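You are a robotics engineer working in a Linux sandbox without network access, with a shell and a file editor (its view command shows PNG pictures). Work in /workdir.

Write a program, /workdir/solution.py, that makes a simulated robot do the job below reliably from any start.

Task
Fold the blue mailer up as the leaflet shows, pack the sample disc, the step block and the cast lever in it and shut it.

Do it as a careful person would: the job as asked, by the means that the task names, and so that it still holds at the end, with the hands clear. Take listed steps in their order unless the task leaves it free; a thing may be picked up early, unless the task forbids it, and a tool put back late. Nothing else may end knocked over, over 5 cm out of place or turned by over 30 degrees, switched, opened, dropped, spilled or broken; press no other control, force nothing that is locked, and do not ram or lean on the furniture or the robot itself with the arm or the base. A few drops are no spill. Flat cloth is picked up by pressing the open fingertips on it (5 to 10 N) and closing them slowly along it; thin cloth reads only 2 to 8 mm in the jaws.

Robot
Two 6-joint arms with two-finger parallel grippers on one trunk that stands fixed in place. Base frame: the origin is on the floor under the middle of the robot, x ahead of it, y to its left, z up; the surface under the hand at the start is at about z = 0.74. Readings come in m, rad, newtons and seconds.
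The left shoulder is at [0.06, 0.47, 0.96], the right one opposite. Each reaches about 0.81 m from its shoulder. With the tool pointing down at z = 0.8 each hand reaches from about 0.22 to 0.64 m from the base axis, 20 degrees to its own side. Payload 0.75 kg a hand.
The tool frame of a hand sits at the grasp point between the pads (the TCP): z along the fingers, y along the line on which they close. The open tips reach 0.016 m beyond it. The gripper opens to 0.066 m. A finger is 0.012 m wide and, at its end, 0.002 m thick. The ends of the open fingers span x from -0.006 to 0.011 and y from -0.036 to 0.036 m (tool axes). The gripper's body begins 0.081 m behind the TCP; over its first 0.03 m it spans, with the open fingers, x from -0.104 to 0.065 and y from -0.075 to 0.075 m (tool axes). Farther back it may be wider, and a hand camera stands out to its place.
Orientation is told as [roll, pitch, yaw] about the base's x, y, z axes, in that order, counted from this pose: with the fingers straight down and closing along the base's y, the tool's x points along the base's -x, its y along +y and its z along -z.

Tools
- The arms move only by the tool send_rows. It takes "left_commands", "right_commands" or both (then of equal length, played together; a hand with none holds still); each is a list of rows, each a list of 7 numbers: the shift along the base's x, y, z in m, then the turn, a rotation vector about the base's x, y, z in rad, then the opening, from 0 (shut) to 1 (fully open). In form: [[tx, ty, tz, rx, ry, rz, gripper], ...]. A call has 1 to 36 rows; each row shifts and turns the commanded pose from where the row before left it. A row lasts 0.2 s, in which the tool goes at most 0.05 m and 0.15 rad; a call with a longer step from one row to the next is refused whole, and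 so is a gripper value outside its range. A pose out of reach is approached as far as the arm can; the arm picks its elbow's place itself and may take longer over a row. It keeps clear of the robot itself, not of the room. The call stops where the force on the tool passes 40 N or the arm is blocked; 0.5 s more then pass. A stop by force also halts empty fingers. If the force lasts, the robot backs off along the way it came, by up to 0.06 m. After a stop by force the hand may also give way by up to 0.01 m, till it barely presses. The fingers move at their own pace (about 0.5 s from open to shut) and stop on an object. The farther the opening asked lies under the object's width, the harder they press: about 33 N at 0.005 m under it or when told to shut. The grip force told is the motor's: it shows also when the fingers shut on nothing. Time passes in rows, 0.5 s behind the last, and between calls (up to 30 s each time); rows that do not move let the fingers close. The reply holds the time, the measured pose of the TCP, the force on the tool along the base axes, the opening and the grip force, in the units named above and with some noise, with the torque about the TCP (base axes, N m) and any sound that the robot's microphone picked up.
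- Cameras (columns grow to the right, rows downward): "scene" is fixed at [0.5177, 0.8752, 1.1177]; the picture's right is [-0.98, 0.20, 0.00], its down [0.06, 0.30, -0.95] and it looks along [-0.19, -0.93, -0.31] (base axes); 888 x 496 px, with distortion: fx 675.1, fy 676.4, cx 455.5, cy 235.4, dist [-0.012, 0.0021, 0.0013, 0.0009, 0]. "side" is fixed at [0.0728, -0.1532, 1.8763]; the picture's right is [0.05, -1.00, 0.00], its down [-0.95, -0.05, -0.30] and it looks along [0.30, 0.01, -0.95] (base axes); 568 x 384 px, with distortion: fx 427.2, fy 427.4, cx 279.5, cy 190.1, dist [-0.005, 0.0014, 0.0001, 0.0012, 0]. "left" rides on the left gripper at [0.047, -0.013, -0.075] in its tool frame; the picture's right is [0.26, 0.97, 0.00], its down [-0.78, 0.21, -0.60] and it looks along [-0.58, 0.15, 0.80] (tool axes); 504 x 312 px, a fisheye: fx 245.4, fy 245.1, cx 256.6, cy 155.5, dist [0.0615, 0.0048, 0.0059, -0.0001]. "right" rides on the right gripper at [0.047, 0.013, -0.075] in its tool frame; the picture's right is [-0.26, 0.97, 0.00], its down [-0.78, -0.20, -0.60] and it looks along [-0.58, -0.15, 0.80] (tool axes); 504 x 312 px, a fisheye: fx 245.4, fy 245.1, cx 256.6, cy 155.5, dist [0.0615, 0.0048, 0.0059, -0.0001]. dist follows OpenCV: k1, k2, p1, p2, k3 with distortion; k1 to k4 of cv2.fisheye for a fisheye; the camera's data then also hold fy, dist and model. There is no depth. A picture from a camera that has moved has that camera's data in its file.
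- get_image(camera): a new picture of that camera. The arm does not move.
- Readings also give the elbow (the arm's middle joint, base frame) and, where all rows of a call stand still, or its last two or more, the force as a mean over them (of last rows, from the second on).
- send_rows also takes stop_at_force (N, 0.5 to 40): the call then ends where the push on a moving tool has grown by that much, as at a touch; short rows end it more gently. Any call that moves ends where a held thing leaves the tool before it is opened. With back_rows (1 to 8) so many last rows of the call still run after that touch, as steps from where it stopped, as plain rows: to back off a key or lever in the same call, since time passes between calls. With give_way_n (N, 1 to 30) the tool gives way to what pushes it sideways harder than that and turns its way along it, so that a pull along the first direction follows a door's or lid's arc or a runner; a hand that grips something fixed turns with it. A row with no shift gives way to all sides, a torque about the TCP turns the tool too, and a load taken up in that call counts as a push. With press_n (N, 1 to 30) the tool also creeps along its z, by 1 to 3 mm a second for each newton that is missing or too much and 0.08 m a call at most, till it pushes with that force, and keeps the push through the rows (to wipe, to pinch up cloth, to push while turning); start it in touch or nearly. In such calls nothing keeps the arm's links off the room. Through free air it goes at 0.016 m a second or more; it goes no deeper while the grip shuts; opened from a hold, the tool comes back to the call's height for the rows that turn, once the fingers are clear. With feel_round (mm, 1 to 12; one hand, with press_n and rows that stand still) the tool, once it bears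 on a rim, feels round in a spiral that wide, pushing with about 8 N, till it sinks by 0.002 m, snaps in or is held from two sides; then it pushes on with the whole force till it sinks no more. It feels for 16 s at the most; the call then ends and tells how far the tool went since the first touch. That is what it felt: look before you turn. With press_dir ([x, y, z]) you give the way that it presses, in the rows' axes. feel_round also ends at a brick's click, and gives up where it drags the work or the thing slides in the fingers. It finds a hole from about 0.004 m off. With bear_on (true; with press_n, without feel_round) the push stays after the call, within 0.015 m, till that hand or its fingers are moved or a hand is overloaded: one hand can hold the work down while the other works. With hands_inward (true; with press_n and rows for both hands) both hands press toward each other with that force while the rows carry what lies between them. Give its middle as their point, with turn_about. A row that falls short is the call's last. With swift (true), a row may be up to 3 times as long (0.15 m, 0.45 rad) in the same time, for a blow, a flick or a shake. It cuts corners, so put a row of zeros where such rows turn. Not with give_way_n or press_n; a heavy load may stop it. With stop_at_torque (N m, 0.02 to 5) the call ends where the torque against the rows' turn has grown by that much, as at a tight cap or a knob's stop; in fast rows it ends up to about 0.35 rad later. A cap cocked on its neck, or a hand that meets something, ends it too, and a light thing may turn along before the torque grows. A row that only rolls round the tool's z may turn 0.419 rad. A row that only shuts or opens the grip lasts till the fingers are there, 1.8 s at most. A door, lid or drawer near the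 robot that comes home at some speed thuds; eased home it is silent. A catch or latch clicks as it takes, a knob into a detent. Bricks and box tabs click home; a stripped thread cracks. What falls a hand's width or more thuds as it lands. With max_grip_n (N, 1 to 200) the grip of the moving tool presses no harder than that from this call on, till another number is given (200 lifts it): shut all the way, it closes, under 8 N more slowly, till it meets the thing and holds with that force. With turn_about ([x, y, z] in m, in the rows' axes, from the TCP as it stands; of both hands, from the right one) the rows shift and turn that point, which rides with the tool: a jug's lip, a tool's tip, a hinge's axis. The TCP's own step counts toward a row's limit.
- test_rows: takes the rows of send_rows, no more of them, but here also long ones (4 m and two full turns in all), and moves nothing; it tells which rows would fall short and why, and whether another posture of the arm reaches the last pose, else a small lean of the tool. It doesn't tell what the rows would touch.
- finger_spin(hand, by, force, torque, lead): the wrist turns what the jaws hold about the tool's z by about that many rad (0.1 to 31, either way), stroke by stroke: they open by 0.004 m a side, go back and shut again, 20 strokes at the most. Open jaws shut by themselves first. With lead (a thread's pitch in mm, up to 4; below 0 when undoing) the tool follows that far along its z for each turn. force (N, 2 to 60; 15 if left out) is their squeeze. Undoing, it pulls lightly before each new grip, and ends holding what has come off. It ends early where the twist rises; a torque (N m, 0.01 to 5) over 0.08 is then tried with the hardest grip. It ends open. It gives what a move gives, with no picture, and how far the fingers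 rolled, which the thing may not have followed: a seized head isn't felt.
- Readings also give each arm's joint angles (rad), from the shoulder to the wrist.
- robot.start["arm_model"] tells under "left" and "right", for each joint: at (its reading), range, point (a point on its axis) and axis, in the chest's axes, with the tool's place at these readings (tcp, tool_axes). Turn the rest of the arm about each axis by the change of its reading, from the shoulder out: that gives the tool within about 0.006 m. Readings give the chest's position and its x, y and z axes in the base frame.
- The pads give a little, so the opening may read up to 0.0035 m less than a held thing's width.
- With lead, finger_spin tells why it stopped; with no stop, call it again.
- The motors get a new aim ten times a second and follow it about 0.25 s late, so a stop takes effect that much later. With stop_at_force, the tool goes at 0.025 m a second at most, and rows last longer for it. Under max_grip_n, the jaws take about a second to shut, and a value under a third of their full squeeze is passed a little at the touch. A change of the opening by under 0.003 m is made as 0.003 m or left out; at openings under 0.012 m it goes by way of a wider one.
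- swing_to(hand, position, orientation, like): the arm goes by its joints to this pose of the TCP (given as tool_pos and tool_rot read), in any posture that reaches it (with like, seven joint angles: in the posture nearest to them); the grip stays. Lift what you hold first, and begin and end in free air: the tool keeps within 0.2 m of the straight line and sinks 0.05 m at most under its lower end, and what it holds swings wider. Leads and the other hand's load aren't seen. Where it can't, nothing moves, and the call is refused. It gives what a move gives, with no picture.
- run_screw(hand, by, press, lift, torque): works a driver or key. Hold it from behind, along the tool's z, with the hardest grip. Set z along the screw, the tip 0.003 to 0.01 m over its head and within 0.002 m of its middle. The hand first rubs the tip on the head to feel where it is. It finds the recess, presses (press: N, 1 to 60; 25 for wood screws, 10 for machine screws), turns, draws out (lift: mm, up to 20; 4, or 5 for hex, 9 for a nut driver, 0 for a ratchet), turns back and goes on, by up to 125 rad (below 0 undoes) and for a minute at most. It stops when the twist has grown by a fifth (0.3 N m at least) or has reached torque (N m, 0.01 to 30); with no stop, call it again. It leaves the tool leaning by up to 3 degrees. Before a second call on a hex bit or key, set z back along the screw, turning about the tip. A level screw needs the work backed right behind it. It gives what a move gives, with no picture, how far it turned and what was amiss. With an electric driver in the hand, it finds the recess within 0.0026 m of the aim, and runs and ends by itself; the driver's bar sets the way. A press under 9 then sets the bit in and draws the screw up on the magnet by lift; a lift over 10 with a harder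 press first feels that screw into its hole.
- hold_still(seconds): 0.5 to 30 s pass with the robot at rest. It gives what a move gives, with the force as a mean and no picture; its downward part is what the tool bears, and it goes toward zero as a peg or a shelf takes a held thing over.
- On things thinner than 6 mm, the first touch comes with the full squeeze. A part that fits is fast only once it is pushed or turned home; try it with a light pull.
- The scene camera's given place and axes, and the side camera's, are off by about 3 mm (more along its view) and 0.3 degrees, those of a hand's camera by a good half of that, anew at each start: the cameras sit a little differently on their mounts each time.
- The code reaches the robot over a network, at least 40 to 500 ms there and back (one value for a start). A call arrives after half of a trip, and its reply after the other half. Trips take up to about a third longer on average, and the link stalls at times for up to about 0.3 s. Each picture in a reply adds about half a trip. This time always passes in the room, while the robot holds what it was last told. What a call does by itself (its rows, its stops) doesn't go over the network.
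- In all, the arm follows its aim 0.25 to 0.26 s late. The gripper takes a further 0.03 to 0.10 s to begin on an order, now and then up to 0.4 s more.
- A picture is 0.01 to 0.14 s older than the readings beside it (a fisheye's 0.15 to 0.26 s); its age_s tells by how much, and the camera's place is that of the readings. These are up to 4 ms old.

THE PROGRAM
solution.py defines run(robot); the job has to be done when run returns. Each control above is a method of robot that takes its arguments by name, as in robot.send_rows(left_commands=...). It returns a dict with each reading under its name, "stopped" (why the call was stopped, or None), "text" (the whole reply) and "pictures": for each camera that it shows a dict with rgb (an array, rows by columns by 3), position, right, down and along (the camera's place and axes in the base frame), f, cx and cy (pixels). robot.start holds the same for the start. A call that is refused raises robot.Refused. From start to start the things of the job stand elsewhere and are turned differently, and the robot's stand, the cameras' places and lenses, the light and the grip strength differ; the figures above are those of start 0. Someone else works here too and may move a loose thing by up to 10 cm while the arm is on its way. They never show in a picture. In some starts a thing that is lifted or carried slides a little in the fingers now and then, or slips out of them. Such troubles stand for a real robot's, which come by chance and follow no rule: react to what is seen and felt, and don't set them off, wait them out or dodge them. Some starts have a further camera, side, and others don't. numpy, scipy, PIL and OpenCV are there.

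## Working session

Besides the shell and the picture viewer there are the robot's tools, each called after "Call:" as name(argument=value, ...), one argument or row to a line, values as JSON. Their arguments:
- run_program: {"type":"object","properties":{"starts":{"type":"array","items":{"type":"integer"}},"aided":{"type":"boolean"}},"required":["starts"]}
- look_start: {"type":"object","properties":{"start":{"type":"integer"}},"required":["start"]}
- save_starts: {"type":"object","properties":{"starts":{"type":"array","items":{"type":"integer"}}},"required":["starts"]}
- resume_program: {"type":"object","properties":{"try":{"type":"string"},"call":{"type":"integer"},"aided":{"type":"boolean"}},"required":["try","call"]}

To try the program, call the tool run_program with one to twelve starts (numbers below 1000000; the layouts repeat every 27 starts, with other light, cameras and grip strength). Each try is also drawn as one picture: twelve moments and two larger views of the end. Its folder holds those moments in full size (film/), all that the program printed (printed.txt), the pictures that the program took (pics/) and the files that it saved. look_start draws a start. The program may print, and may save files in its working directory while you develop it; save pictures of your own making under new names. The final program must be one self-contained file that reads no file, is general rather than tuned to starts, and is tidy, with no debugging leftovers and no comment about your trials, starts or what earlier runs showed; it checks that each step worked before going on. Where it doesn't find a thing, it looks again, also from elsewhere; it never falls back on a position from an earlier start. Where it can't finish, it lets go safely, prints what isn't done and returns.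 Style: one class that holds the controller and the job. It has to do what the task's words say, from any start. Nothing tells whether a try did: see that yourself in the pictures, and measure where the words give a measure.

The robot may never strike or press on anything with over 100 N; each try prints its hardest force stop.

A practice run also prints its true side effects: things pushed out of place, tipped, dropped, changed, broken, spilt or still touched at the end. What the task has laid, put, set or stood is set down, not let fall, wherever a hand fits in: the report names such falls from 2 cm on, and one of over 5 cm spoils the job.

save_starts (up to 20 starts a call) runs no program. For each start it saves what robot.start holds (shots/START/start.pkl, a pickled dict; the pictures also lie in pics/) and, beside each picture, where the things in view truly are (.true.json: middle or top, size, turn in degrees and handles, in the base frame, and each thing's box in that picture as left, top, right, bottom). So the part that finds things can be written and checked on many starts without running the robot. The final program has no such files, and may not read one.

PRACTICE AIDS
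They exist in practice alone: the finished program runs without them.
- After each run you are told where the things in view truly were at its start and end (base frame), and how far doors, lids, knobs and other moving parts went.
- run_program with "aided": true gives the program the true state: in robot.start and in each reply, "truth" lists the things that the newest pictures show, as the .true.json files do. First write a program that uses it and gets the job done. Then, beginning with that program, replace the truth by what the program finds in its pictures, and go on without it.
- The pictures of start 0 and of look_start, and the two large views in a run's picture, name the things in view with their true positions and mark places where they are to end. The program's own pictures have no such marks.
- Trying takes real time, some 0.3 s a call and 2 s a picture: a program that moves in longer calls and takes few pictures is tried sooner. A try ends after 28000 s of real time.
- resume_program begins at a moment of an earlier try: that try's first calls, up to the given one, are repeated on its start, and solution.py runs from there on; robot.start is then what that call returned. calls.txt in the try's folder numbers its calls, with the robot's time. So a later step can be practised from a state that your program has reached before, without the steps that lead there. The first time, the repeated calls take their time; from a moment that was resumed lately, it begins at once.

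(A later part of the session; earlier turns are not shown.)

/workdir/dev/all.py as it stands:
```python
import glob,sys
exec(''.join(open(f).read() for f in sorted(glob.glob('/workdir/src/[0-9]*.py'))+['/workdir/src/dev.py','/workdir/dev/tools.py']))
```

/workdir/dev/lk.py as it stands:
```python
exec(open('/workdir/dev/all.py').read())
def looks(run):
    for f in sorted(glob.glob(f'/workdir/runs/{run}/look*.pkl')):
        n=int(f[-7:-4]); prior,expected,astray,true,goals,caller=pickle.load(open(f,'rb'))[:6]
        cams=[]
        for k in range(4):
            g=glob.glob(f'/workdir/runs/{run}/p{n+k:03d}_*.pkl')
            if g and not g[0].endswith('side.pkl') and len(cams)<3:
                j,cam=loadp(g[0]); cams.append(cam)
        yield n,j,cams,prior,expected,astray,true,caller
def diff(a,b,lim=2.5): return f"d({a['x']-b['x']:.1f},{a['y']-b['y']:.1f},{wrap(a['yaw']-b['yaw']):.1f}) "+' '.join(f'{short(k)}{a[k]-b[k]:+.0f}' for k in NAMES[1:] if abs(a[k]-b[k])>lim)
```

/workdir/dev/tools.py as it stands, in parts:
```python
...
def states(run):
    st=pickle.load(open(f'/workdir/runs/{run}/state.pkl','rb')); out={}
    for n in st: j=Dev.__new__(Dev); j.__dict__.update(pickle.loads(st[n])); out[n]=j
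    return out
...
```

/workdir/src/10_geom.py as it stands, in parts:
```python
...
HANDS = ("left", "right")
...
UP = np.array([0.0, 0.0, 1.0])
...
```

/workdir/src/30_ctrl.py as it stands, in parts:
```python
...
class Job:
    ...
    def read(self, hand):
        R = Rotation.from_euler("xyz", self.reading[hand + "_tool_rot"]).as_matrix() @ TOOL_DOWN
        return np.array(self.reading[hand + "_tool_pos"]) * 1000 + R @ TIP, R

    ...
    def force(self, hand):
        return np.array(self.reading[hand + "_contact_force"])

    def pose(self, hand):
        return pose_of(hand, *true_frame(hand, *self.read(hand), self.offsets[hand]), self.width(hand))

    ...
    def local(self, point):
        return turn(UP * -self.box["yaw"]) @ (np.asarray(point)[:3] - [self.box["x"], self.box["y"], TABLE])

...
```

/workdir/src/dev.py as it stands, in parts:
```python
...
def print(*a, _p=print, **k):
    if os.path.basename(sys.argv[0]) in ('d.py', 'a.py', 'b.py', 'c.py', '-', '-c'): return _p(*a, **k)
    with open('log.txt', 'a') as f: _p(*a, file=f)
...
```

```bash
cd /workdir; cat > l.sh <<'EOF'
#!/bin/bash
# l.sh run_start from-pattern [lines]
cut -c1-200 /workdir/runs/$1/log.txt | sed -E "s/ tilt 0$//; s/\(the readings are from after the stop\); the commanded pose is now the measured one//; s/ +/ /g; s/\[ /[/g" | awk -v p="${2:-.}" 'f||$0~p{f=1;print}' | grep -v "^GAVE UP" | head -${3:-200}
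EOF
chmod +x l.sh; for s in 0 5 20 17; do echo == $s; ./l.sh 079_start$s "MARK clear_table" | grep -v "^[0-9 ]* [lr] at.*w 0.0$"; done
```

```text
== 0
==== MARK clear_table 111 t 173.5
122 look (332,79,29.8) [844 0.95 x1] d(3.9,0.5,0.8) 
135 look (330,78,55.9) [699 0.93 x1] d(4.1,1.2,0.9) 
148 look (370,39,80.5) [726 0.96 x1] d(4.1,0.5,0.5) 
==== MARK place_blank 150 t 231.5
160 look (371,38,80.5) lid=-2 [459 0.93 x1] d(3.6,0.7,0.5) 
169 table r at [-106.9 23.8 20.6] err [0. 0. 0.] F [7.2 -1.9 -9.6] w 66.0
170 slid r at [-101.2 39.5 20.4] err [-1.3 0.1 -0.2] F [9.5 2.8 -7.2] w 66.0
 slip [1.7 14.5 -0.5] [1.8 10.7 -0.7]
171 lift r at [-53.6 47.8 78.2] err [16. 8.3 6.6] F [3.5 -2.1 -0.6] w 66.0
171 TRUE (370,42,79.0) front=19
173 look (374,41,79.5) front=20 [253 0.96 x1] d(3.7,-0.8,0.5) 
182 max TRUE (376,48,80.0) front=155 LFE=-58 RFE=-58
189 look (379,46,80.4) front=96 tuck=2 LFE=-36 RBE=-2 RFE=-36 [782 0.90 x1] d(3.8,-0.6,0.4) 
==== MARK raise_front_wall 191 t 300.2
223 look (380,47,80.0) front=96 back=6 LFE=-35 RBE=-2 RFE=-38 [283 0.90 x1] d(4.2,-0.7,-0.0) RFE=-32
226 pass 1 TRUE (376,48,80.0) front=92 back=90 lid=8 LFE=-32 RFE=-32 RW=8
238 look (379,46,80.3) front=84 back=30 LFE=-34 RBE=-2 RFE=-38 [164 0.85 x1] d(3.5,-1.7,0.3) RFE=-32
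 # 241 ['left hand out of reach, approached as far as the arm can: row 1 (row 1: joint 2 at its end (1 is at the shoulder); short by 0.008 m and 0.0 rad)']
243 look (380,44,80.1) front=84 back=91 lid=2 LBE=-2 LFE=-33 RBE=-3 RFE=-36 [245 0.94 x1] d(3.7,-3.7,0.1) front=80 RFE=-31
250 alone TRUE (375,37,80.0) front=74 back=143 lid=-6 LBE=-14 RBE=-14 RFE=-17
254 max TRUE (377,34,80.0) front=76 back=160 lid=-11 LBE=-70 RBE=-70 RFE=-17
260 look (380,26,80.0) front=94 back=99 lid=-11 tuck=2 LBE=-43 LFE=-21 RBE=-45 RFE=-23 [593 0.84 x1] d(4.3,-2.6,-0.0) front=76 RBE=-39 RFE=-17
==== MARK raise_back_wall 262 t 414.8
272 look (348,14,-14.6) front=90 back=92 lid=-9 LO=-2 LT=2 LI=2 LBE=-40 LFE=-19 RO=-2 RT=2 RI=2 RBE=-45 RFE=-20 [601 0.89 x1] d(4.7,-1.8,0.4) 
==== MARK B 278 t 442.5
280 look (348,13,-14.5) front=91 back=90 lid=-6 tuck=-2 LO=-3 LT=3 LI=2 LBE=-38 LFE=-19 LW=1 RO=-3 RT=3 RI=3 RBE=-45 RFE=-18 [583 0.92 x1] d(4.3,-2.8,0.5) RBE=-39
284 left front ear l at [-106.8 131.1 42.9] err [-1. 0.8 0.4] F [-1.6 1.2 0. ] w 0.0
286 left front ear l at [-39.4 62.5 37.4] err [-4.7 -0.3 -3.9] F [1.5 -1.2 -0.8] w 0.0
286 r at [-61.6 -62.2 47.9] err [0.9 -1.2 -0. ] F [-0.3 -0.7 -11.1] w 1.7
287 max TRUE (345,14,-16.0) front=90 back=91 lid=-7 LBE=-39 LFE=158 RFE=-17
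291 look (350,12,-15.4) front=88 back=90 lid=-5 tuck=-2 LO=-3 LT=3 LI=3 LBE=-37 LFE=93 LW=2 RO=-3 RT=3 RI=3 RBE=-45 RFE=-17 [651 0.96 x1] d(4.5,-2.3,0.6) RBE=-39
 ear [1 1 1 1 1 1 1 1 1 3 17 19 16 8 4 3 1 1 1 1]
 ear angle 96.0
298 left back ear l at [122.8 123.1 9.3] err [0.7 0.2 -0.1] F [-7. 1.1 2.4] w 0.0
300 left back ear l at [45.6 62.4 32.9] err [5.3 2.9 8. ] F [2.5 -1.6 -0.8] w 0.0
300 r at [-62.1 -62.4 47.8] err [0.9 -1.5 -0.1] F [0.6 -0.9 -11.2] w 1.7
301 max TRUE (345,14,-16.0) front=90 back=81 lid=-7 LBE=157 LFE=93 RFE=-17
306 look (349,10,-15.3) front=86 back=81 lid=-6 tuck=-2 LO=-4 LT=3 LI=3 LBE=99 LFE=96 RO=-4 RT=4 RI=4 RBE=-45 RFE=-16 [603 0.96 x1] d(4.4,-3.7,0.7) LBE=93 RBE=-39
 ear [0 1 1 0 1 1 3 3 2 9 19 29 15 9 6 5 4 2 2 3]
 ear angle 96.0
==== MARK ears 308 t 518.8
315 lifted TRUE (345,12,-16.0) front=87 back=82 LFE=93 RO=2 RBE=-37 RFE=-17 tilt 5
318 look (347,-0,-15.2) front=86 back=81 lid=-5 tuck=-2 LT=4 LI=3 LBE=96 LFE=96 RO=-3 RT=3 RI=3 RBE=-45 RFE=-16 [284 0.80 x1] d(2.5,-10.1,-0.2) LO=5 RBE=-36
321 l at [-8.8 93.3 149.7] err [-0.8 1.4 -3.7] F [1.4 -2.5 0.2] w 63.7
322 max TRUE (344,10,-15.0) front=90 lid=-7 LO=85 LT=6 LI=5 LBE=93 LFE=93 RFE=-18
324 look (347,2,-15.2) front=87 back=81 lid=-5 LO=37 LT=3 LI=3 LBE=96 LFE=96 LW=2 RO=-2 RT=2 RI=3 RBE=-45 RFE=-16 [283 0.83 x1] d(2.8,-7.8,-0.2) RBE=-36
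==== MARK broken 326 t 544.1
 # 330 ['left hand out of reach, approached as far as the arm can: row 20 (row 20: the arm would meet the other arm; short by 0.005 m and 0.017 rad)']
330 l at [-13. 88.2 19. ] err [1. 4.5 8.6] F [3.5 -4.8 -2.9] w 38.3
331 low TRUE (345,9,-16.0) front=90 back=84 LO=90 LT=88 LI=63 LBE=92 LFE=93 RFE=-18
 # 332 ['left hand out of reach, approached as far as the arm can: row 1 (row 1: the arm would meet the other arm; short by 0.004 m and 0.035 rad)', 'stopped in row 2 (left hand): the held thing lef
333 l at [-6.5 101. 18.4] err [7.5 6. 8.6] F [1. -4.8 -4.8] w 8.9
334 shut TRUE (346,6,-18.0) front=90 back=84 LO=90 LT=71 LI=109 LBE=90 LFE=90 RFE=-18
335 l at [-6.3 101.2 18.2] err [7.7 6.2 8.5] F [-3.1 -0.4 -28.8] w 8.9
90.3 71.4 108.7 tab 91.88 2.47
339 l at [-17. 102.4 3.9] err [-3. 7.4 -5.8] F [1.1 -1.9 3.7] w 13.2
89.8 69.4 108.2 tab 88.91 2.82 
342 l at [-15.2 103.8 3.9] err [-1.2 8.8 -5.9] F [-4. 0.2 -26.7] w 8.9
90.3 69.4 110.7 tab 91.96 2.69
346 l at [-16.4 103.2 3.5] err [-2.4 8.3 -6.3] F [1.3 -0.7 2.2] w 13.2
89.9 70.7 108.4 tab 90.69 2.60 
349 l at [-15. 104.2 4. ] err [-1. 9.2 -5.8] F [-6.2 1.6 -26.7] w 8.9
90.3 72.1 108.0 tab 91.85 2.39
 # 352 ['stopped in row 1 (left hand): the force on the tool passed its limit at 40 N ']
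TROUBLE 352 fold_sides stopped in row 1 (left hand): the force on the tool passed its limit at 40 N 
== 5
==== MARK clear_table 120 t 204.0
131 look (334,72,8.9) [875 0.96 x1] d(-0.9,2.8,-0.1) 
144 look (333,79,53.8) [707 0.95 x1] d(-1.0,3.4,0.8) 
156 look (367,41,78.0) [709 0.94 x1] d(-0.7,3.2,-0.0) 
168 look (376,49,82.6) [698 0.93 x1] d(-0.6,3.2,0.6) 
==== MARK place_blank 170 t 291.4
179 look (377,49,82.5) LFE=-1 [458 0.94 x1] d(-1.1,4.5,-0.5) 
187 table r at [-107.1 22.7 20.5] err [0. 0. 0.] F [4.2 -1. -8.7] w 65.5
188 slid r at [-103.3 36.1 20.4] err [-3.2 -0.7 -0.2] F [7.3 3.5 -3.1] w 66.1
 slip [-0.5 11.1 -0.5] [1.4 10.8 -0.7]
189 lift r at [-54.7 47.5 76.9] err [17.1 11.4 5.4] F [3.4 -2.4 -1.2] w 66.1
189 TRUE (380,47,81.0) 
191 look (379,47,81.5) LFE=-2 [268 0.98 x1] d(-1.4,0.3,0.5) 
198 table r at [-107.4 33.7 20.5] err [0. 0. 0.] F [8.3 -4.5 -11.3] w 66.1
199 slid r at [-98.9 52.9 20.3] err [1.5 3.8 -0.2] F [7.7 3.2 -3.9] w 66.1
 slip [4. 17.9 -0.6] [1.6 10.8 -0.7]
200 lift r at [-50.6 55.2 84.9] err [16.8 2.3 13.5] F [3.6 -1. -2. ] w 66.1
200 TRUE (383,55,80.0) 
202 look (382,53,80.3) front=-2 back=-2 LO=-2 RO=-2 RBE=-2 [270 0.97 x1] d(-1.0,-2.1,0.3) 
211 table r at [-107.6 8.8 20.6] err [0. 0. 0.] F [9.8 -5.7 -11.1] w 66.1
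212 slid r at [-99.5 24. 20.4] err [1.1 0.5 -0.2] F [9.4 4.1 -6.7] w 66.1
 slip [3.3 14. -0.5] [1.8 10.7 -0.7]
213 lift r at [-50.8 31.4 81.1] err [17.2 7.4 9.6] F [4.3 -1.4 0.2] w 66.1
213 TRUE (387,63,82.0) front=10
215 look (385,59,82.1) front=8 back=-2 LO=-2 LT=2 LI=2 LBE=-1 LFE=-2 RO=-3 RT=2 RI=2 RBE=-2 RFE=-2 [270 0.99 x1] d(-1.9,-3.8,0.1) 
223 table r at [-108.1 24.6 20.6] err [0. 0. 0.] F [6.6 -4. -10.4] w 65.8
224 slid r at [-89.4 62. 20.3] err [11.7 23. -0.3] F [-2.9 2.5 0.4] w 65.8
 slip [13.5 37. -0.6] [1.5 10.8 -0.7]
225 lift r at [-57.1 45.9 73.2] err [0.7 -16.1 1.7] F [6.2 -2.4 2.2] w 66.1
225 TRUE (384,58,82.0) front=64 back=2 tilt 2
227 look (382,54,81.5) front=27 back=-3 lid=1 LO=-3 LT=2 LI=2 LBE=-1 RO=-3 RT=2 RI=2 RBE=-2 RFE=-2 [265 0.98 x1] d(-2.4,-4.9,0.5) 
236 max TRUE (383,59,81.0) front=30
243 look (382,60,81.3) front=28 LO=-2 LT=2 LI=2 RO=-2 RBE=-2 [649 0.94 x1] d(-1.4,0.1,0.3) 
==== MARK raise_front_wall 245 t 412.9
279 look (377,64,80.4) front=19 back=-2 LO=-2 LT=2 LI=2 RO=-2 RBE=-2 [286 0.95 x1] d(-0.9,0.3,0.4) 
282 pass 1 TRUE (378,64,80.0) front=21
294 look (377,73,80.2) front=21 back=1 lid=-2 LT=3 LI=3 LFE=-15 [270 0.82 x1] d(-2.5,7.0,0.2) LFE=0
 # 297 ['left hand out of reach, approached as far as the arm can: row 2 (row 2: joint 2 at its end (1 is at the shoulder); short by 0.025 m and 0.0 rad)']
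299 look (377,73,79.8) front=24 back=6 lid=-9 tuck=3 LT=2 LI=2 LBE=-2 LFE=-15 RBE=-4 RW=-5 [197 0.77 x2] d(-1.8,6.9,-0.2) back=-0 lid=0 LFE=0
306 alone TRUE (379,67,80.0) front=21
310 max TRUE (383,62,80.0) front=21
316 look (382,64,80.5) front=20 back=2 lid=-4 tuck=2 LT=1 LI=2 LBE=-4 RBE=-4 RW=-3 [633 0.89 x1] d(-1.5,1.6,0.5) LBE=0
==== MARK raise_back_wall 318 t 566.2
 # 322 ['stopped in row 2 (right hand): the force on the tool passed its limit at 40 N ']
TROUBLE 322 fold_sides stopped in row 2 (right hand): the force on the tool passed its limit at 40 N 
== 20
==== MARK clear_table 127 t 212.3
137 look (330,79,54.4) [691 0.94 x1] d(1.5,3.3,0.4) 
150 look (373,38,81.2) [713 0.94 x1] d(0.5,2.7,0.2) 
==== MARK place_blank 152 t 253.8
161 look (374,37,81.2) lid=-2 [467 0.92 x1] d(0.6,3.3,0.2) 
168 table r at [-109.3 24.3 20.5] err [0. 0. 0.] F [13.4 -6.2 -16.1] w 66.0
169 slid r at [-103. 35.9 20.8] err [-0.7 -3.2 0.3] F [10.5 4.9 -6.9] w 66.0
 slip [-0.2 10.9 -0.1] [1.7 10.7 -0.7]
 # 170 ['stopped in row 5 (left hand): the force on the tool passed its limit at 40 N ']
TROUBLE 170 raise_front_wall stopped in row 5 (left hand): the force on the tool passed its limit at 40 N 
== 17
==== MARK clear_table 61 t 113.7
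 72 look (333,86,-72.1) [662 0.92 x1] d(2.6,1.1,0.9) 
 84 look (333,82,-19.4) [712 0.90 x1] d(2.7,1.7,0.6) 
 96 look (331,78,35.5) [705 0.92 x1] d(3.5,2.8,0.5) 
109 look (329,79,56.8) [595 0.86 x1] d(3.1,3.2,0.8) 
122 look (365,40,78.3) [609 0.88 x1] d(3.6,3.1,0.3) 
135 look (379,48,83.0) [618 0.87 x1] d(3.5,2.4,1.0) 
==== MARK place_blank 137 t 248.7
147 look (380,47,82.8) LO=-2 LW=2 [369 0.85 x1] d(3.5,3.4,0.8) 
153 table r at [-108.9 23.8 20.9] err [0. 0. 0.] F [6.6 -3.5 -9.1] w 65.9
154 slid r at [-102.7 39.4 21.2] err [-0.7 2. 0.2] F [10.1 4.1 -8. ] w 65.9
 slip [0.2 14.4 0.3] [1.4 10.8 -0.7]
155 lift r at [-54.5 48. 79.2] err [16.6 8.6 6.9] F [2.7 -1.1 -0.3] w 65.9
155 TRUE (379,51,82.0) front=17
157 look (383,53,82.6) front=16 LO=-2 LW=2 RBE=-2 [198 0.87 x1] d(3.6,3.2,0.6) 
166 max TRUE (383,55,84.0) front=158 LFE=-66 RFE=-66
173 look (387,58,84.1) front=96 lid=-1 tuck=1 LO=-2 LFE=-40 LW=3 RBE=-2 RFE=-40 [693 0.84 x1] d(3.5,2.9,0.1) 
==== MARK raise_front_wall 175 t 324.9
206 look (388,59,83.2) front=93 back=7 tuck=2 LO=-2 LFE=-40 LW=3 RBE=-2 RFE=-40 RW=-1 [305 0.92 x1] d(3.1,3.9,0.2) 
209 pass 1 TRUE (385,56,83.0) front=92 back=88 lid=9 LFE=-37 RFE=-37 RW=9
221 look (386,59,84.7) front=83 back=34 tuck=2 LO=-2 LFE=-30 LW=3 RBE=-2 RFE=-41 [196 0.84 x1] d(-0.1,4.1,1.7) LFE=-36
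226 look (389,56,83.0) front=83 back=88 tuck=2 LFE=-30 LW=3 RBE=-2 RFE=-41 [138 0.84 x1] d(2.7,0.7,0.0) LFE=-36
233 alone TRUE (369,-25,79.0) front=77 back=82 LFE=-21 RFE=-22
237 max TRUE (367,-34,78.0) front=77 back=77 LFE=-22 RFE=-22
243 look (371,-36,78.9) front=52 back=82 lid=-28 tuck=4 LO=-3 LBE=-11 LFE=-5 LW=3 RT=-2 RI=-2 RFE=-5 RW=-1 [417 0.71 x1] d(4.5,0.2,0.9) front=77 back=60 lid=1 LBE=0 LFE=-22 RFE=-22
==== MARK raise_back_wall 245 t 455.5
 # 252 ['stopped in row 15 (right hand): the arm was blocked; the commanded pose is now the measured one']
TROUBLE 252 fold_sides stopped in row 15 (right hand): the arm was blocked; the commanded pose is now the measured one
```

```bash
cd /workdir; ./l.sh 077_start0 "MARK broken" | head -20;  ./l.sh 077_start0 "511 look" | head -18; grep -h " tab " runs/0[45]*/printed.txt | awk '{print}' | tail -30
```

```text
==== MARK broken 419 t 605.6
422 l at [-17.4 86.1 9.2] err [-3.4 2.4 -1.2] F [1.8 -0.5 -2.5] w 33.3
423 low TRUE (333,14,-15.0) front=90 back=86 LO=89 LT=96 LI=64 LBE=90 LFE=90 RFE=-19
 # 424 ['stopped in row 3 (left hand): the held thing left the tool; the commanded pose is now the measured one']
425 l at [-13.8 96.3 10.1] err [0.2 1.4 0.3] F [-1.5 0.7 -1.4] w 8.6
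426 shut TRUE (334,13,-16.0) front=89 back=86 LO=90 LT=75 LI=105 LBE=90 LFE=90 RFE=-19
427 l at [-13.7 96.4 9.9] err [0.3 1.4 0.1] F [-5.4 3.1 -19.9] w 8.6
90.3 75.7 104.5 tab 91.86 1.97
431 l at [-19.8 97.5 3.3] err [-5.8 2.6 -6.5] F [-0.4 1.1 2.5] w 12.9
89.8 77.1 102.6 tab 91.21 1.87 
434 l at [-19.7 97.1 3.6] err [-5.7 2.2 -6.2] F [-3.5 3.5 -24.8] w 8.9
90.3 78.0 102.4 tab 92.04 1.70
438 l at [-18.2 97.8 5. ] err [-4.2 2.9 -4.8] F [1.5 0.2 2. ] w 12.9
89.7 78.6 100.7 tab 90.68 1.71 
441 l at [-16.6 97.8 5.3] err [-2.6 2.8 -4.5] F [-4.6 3.4 -27.4] w 8.6
90.3 79.6 100.8 tab 92.00 1.51
445 l at [-19.7 98.2 3.2] err [-5.7 3.2 -6.6] F [-1.1 1. 2.8] w 12.5
89.7 79.4 99.9 tab 90.66 1.61 
453 look (334,15,-15.0) front=90 back=88 lid=-5 LO=90 LT=79 LI=100 LBE=90 LFE=90 RBE=-37 RFE=-19
==== MARK rolled 453 t 645.3
```

```bash
cd /workdir; ls runs/079_start0/p33*.png runs/079_start0/p34*.png | tr '\n' ' '; cat > /tmp/a.py <<'EOF'
exec(open('/workdir/dev/lk.py').read())
S=states('079_start17')
for n in range(218,238):
    j=S[n]
    print(n,' | '.join(f"{h[0]} {j.local(j.pose(h))} goal {j.local(j.goal[h])} {j.goal[h][7:]} F {j.force(h)}" for h in HANDS))
EOF
python3 /tmp/a.py | sed -E 's/ +/ /g'| cut -c1-220
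```

```text
runs/079_start0/p331_side.png runs/079_start0/p334_side.png runs/079_start0/p336_scene.png runs/079_start0/p337_side.png runs/079_start0/p340_scene.png runs/079_start0/p341_side.png runs/079_start0/p343_scene.png runs/079_start0/p344_side.png runs/079_start0/p347_scene.png runs/079_start0/p348_side.png 218 l [ 265.4 -131.7 67.9] goal [ 260.9 -130.1 64.1] [0. 0. 0.] F [-3.2 0.7 0.5] | r [-37.3 -0.9 4.4] goal [-38. 0. -3.] [0. 0. 0.] F [-4.6 -4.2 3.3]
219 l [ 265.4 -131.7 67.8] goal [ 260.9 -130.1 64.1] [0. 0. 0.] F [-2.6 -0.5 1.2] | r [-36.4 -1.4 4.5] goal [-38. 0. -6.] [0. 0. 0.] F [-4.4 -5.3 5.7]
220 l [ 265.4 -131.7 67.8] goal [ 260.9 -130.1 64.1] [0. 0. 0.] F [-3.3 -0.7 1.1] | r [-34.8 -2.2 4.5] goal [-36.4 -1.4 4.5] [ 0. 0. -12.] F [ 0.3 0.9 15.9]
221 l [ 265.4 -131.7 67.8] goal [ 260.9 -130.1 64.1] [0. 0. 0.] F [-3.3 -0.7 1.1] | r [-34.8 -2.2 4.5] goal [-36.4 -1.4 4.5] [ 0. 0. -12.] F [ 0.3 0.9 15.9]
222 l [ 265.4 -131.7 67.8] goal [ 260.9 -130.1 64.1] [0. 0. 0.] F [-3.3 -0.7 1.1] | r [-34.8 -2.2 4.5] goal [-36.4 -1.4 4.5] [ 0. 0. -12.] F [ 0.3 0.9 15.9]
223 l [ 262.1 -140.5 67.8] goal [ 257.6 -138.8 64.1] [0. 0. 0.] F [-3.3 -0.7 1.1] | r [-34.8 -3.5 4.5] goal [-36.4 -2.7 4.5] [ 0. 0. -12.] F [ 0.3 0.9 15.9]
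224 l [282.5 -2.1 95.6] goal [281.5 0. 87. ] [0. 0. 0.] F [0.1 0.3 1.9] | r [-34.9 -3.4 4.6] goal [-36.4 -2.7 4.5] [ 0. 0. -12.] F [-1.4 -2.6 12.2]
225 l [63.8 -5.1 73.4] goal [61.8 -0. 63.4] [-0.2 -2. -0.1] F [0.8 2.3 1.9] | r [-34.8 -3.4 4.6] goal [-36.4 -2.7 4.5] [ 0.1 1.2 -12. ] F [-3.9 -6.2 13. ]
226 l [63.8 -5.1 73.4] goal [61.8 -0. 63.4] [-0.2 -2. -0.1] F [0.8 2.3 1.9] | r [-34.8 -3.4 4.6] goal [-36.4 -2.7 4.5] [ 0.1 1.2 -12. ] F [-3.9 -6.2 13. ]
227 l [63.8 -5.1 73.4] goal [61.8 -0. 63.4] [-0.2 -2. -0.1] F [0.8 2.3 1.9] | r [-34.8 -3.4 4.6] goal [-36.4 -2.7 4.5] [ 0.1 1.2 -12. ] F [-3.9 -6.2 13. ]
228 l [66.9 -0.1 73.4] goal [64.8 5. 63.4] [-0.2 -2. -0.1] F [0.8 2.3 1.9] | r [-31.8 -1.2 4.6] goal [-33.3 -0.6 4.5] [ 0.1 1.2 -12. ] F [-3.9 -6.2 13. ]
229 l [66.1 1.2 71.3] goal [64.8 5. 63.4] [-0.2 -2. -0.1] F [1.2 0.6 0.7] | r [-32.8 -0.9 7.5] goal [-33.3 -0.6 4.5] [ 0. 0. -12.] F [-0.4 -0.5 10.5]
230 l [17.7 1. 36.6] goal [10.2 0. 36.4] [-0.2 -1.9 -8.3] F [-4.4 6.7 10.2] | r [-32.9 -1.1 7.6] goal [-33.3 -0.6 4.5] [ 0.1 1.1 -12. ] F [1.7 0.7 7.2]
231 l [15.6 4.7 30.2] goal [10.2 0. 36.4] [-0.2 -1.9 -8.3] F [-0.8 1.1 1.2] | r [-180.8 -3.5 111.3] goal [-190. -0. 100.] [0. 0. 0.] F [ 3.1 1.3 -1. ]
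232 l [15.6 4.7 30.2] goal [10.2 0. 36.4] [-0.2 -1.9 -8.3] F [-0.8 1.1 1.2] | r [-180.8 -3.5 111.3] goal [-190. -0. 100.] [0. 0. 0.] F [ 3.1 1.3 -1. ]
233 l [15.6 4.7 30.2] goal [10.2 0. 36.4] [-0.2 -1.9 -8.3] F [-0.8 1.1 1.2] | r [-180.8 -3.5 111.3] goal [-190. -0. 100.] [0. 0. 0.] F [ 3.1 1.3 -1. ]
234 l [17.9 8.2 6.4] goal [ 2.6 0. 20.9] [ 0.1 0.7 -11.6] F [-1.8 1.5 2.4] | r [-181.4 -2.8 111.5] goal [-190. -0. 100.] [0. 0. 0.] F [ 1.3 1.7 -0.8]
235 l [16.4 6.4 5.9] goal [ 2.6 0. 20.9] [ 0.1 0.7 -11.6] F [-1.9 2.2 1. ] | r [-182.2 -2.2 112.9] goal [-190. -0. 100.] [0. 0. 0.] F [1.2 0.4 0.6]
236 l [16.4 6.4 5.9] goal [ 2.6 0. 20.9] [ 0.1 0.7 -11.6] F [-1.9 2.2 1. ] | r [-182.2 -2.2 112.9] goal [-190. -0. 100.] [0. 0. 0.] F [1.2 0.4 0.6]
237 l [16.4 6.4 5.9] goal [ 2.6 0. 20.9] [ 0.1 0.7 -11.6] F [-1.9 2.2 1. ] | r [-182.2 -2.2 112.9] goal [-190. -0. 100.] [0. 0. 0.] F [1.2 0.4 0.6]
```

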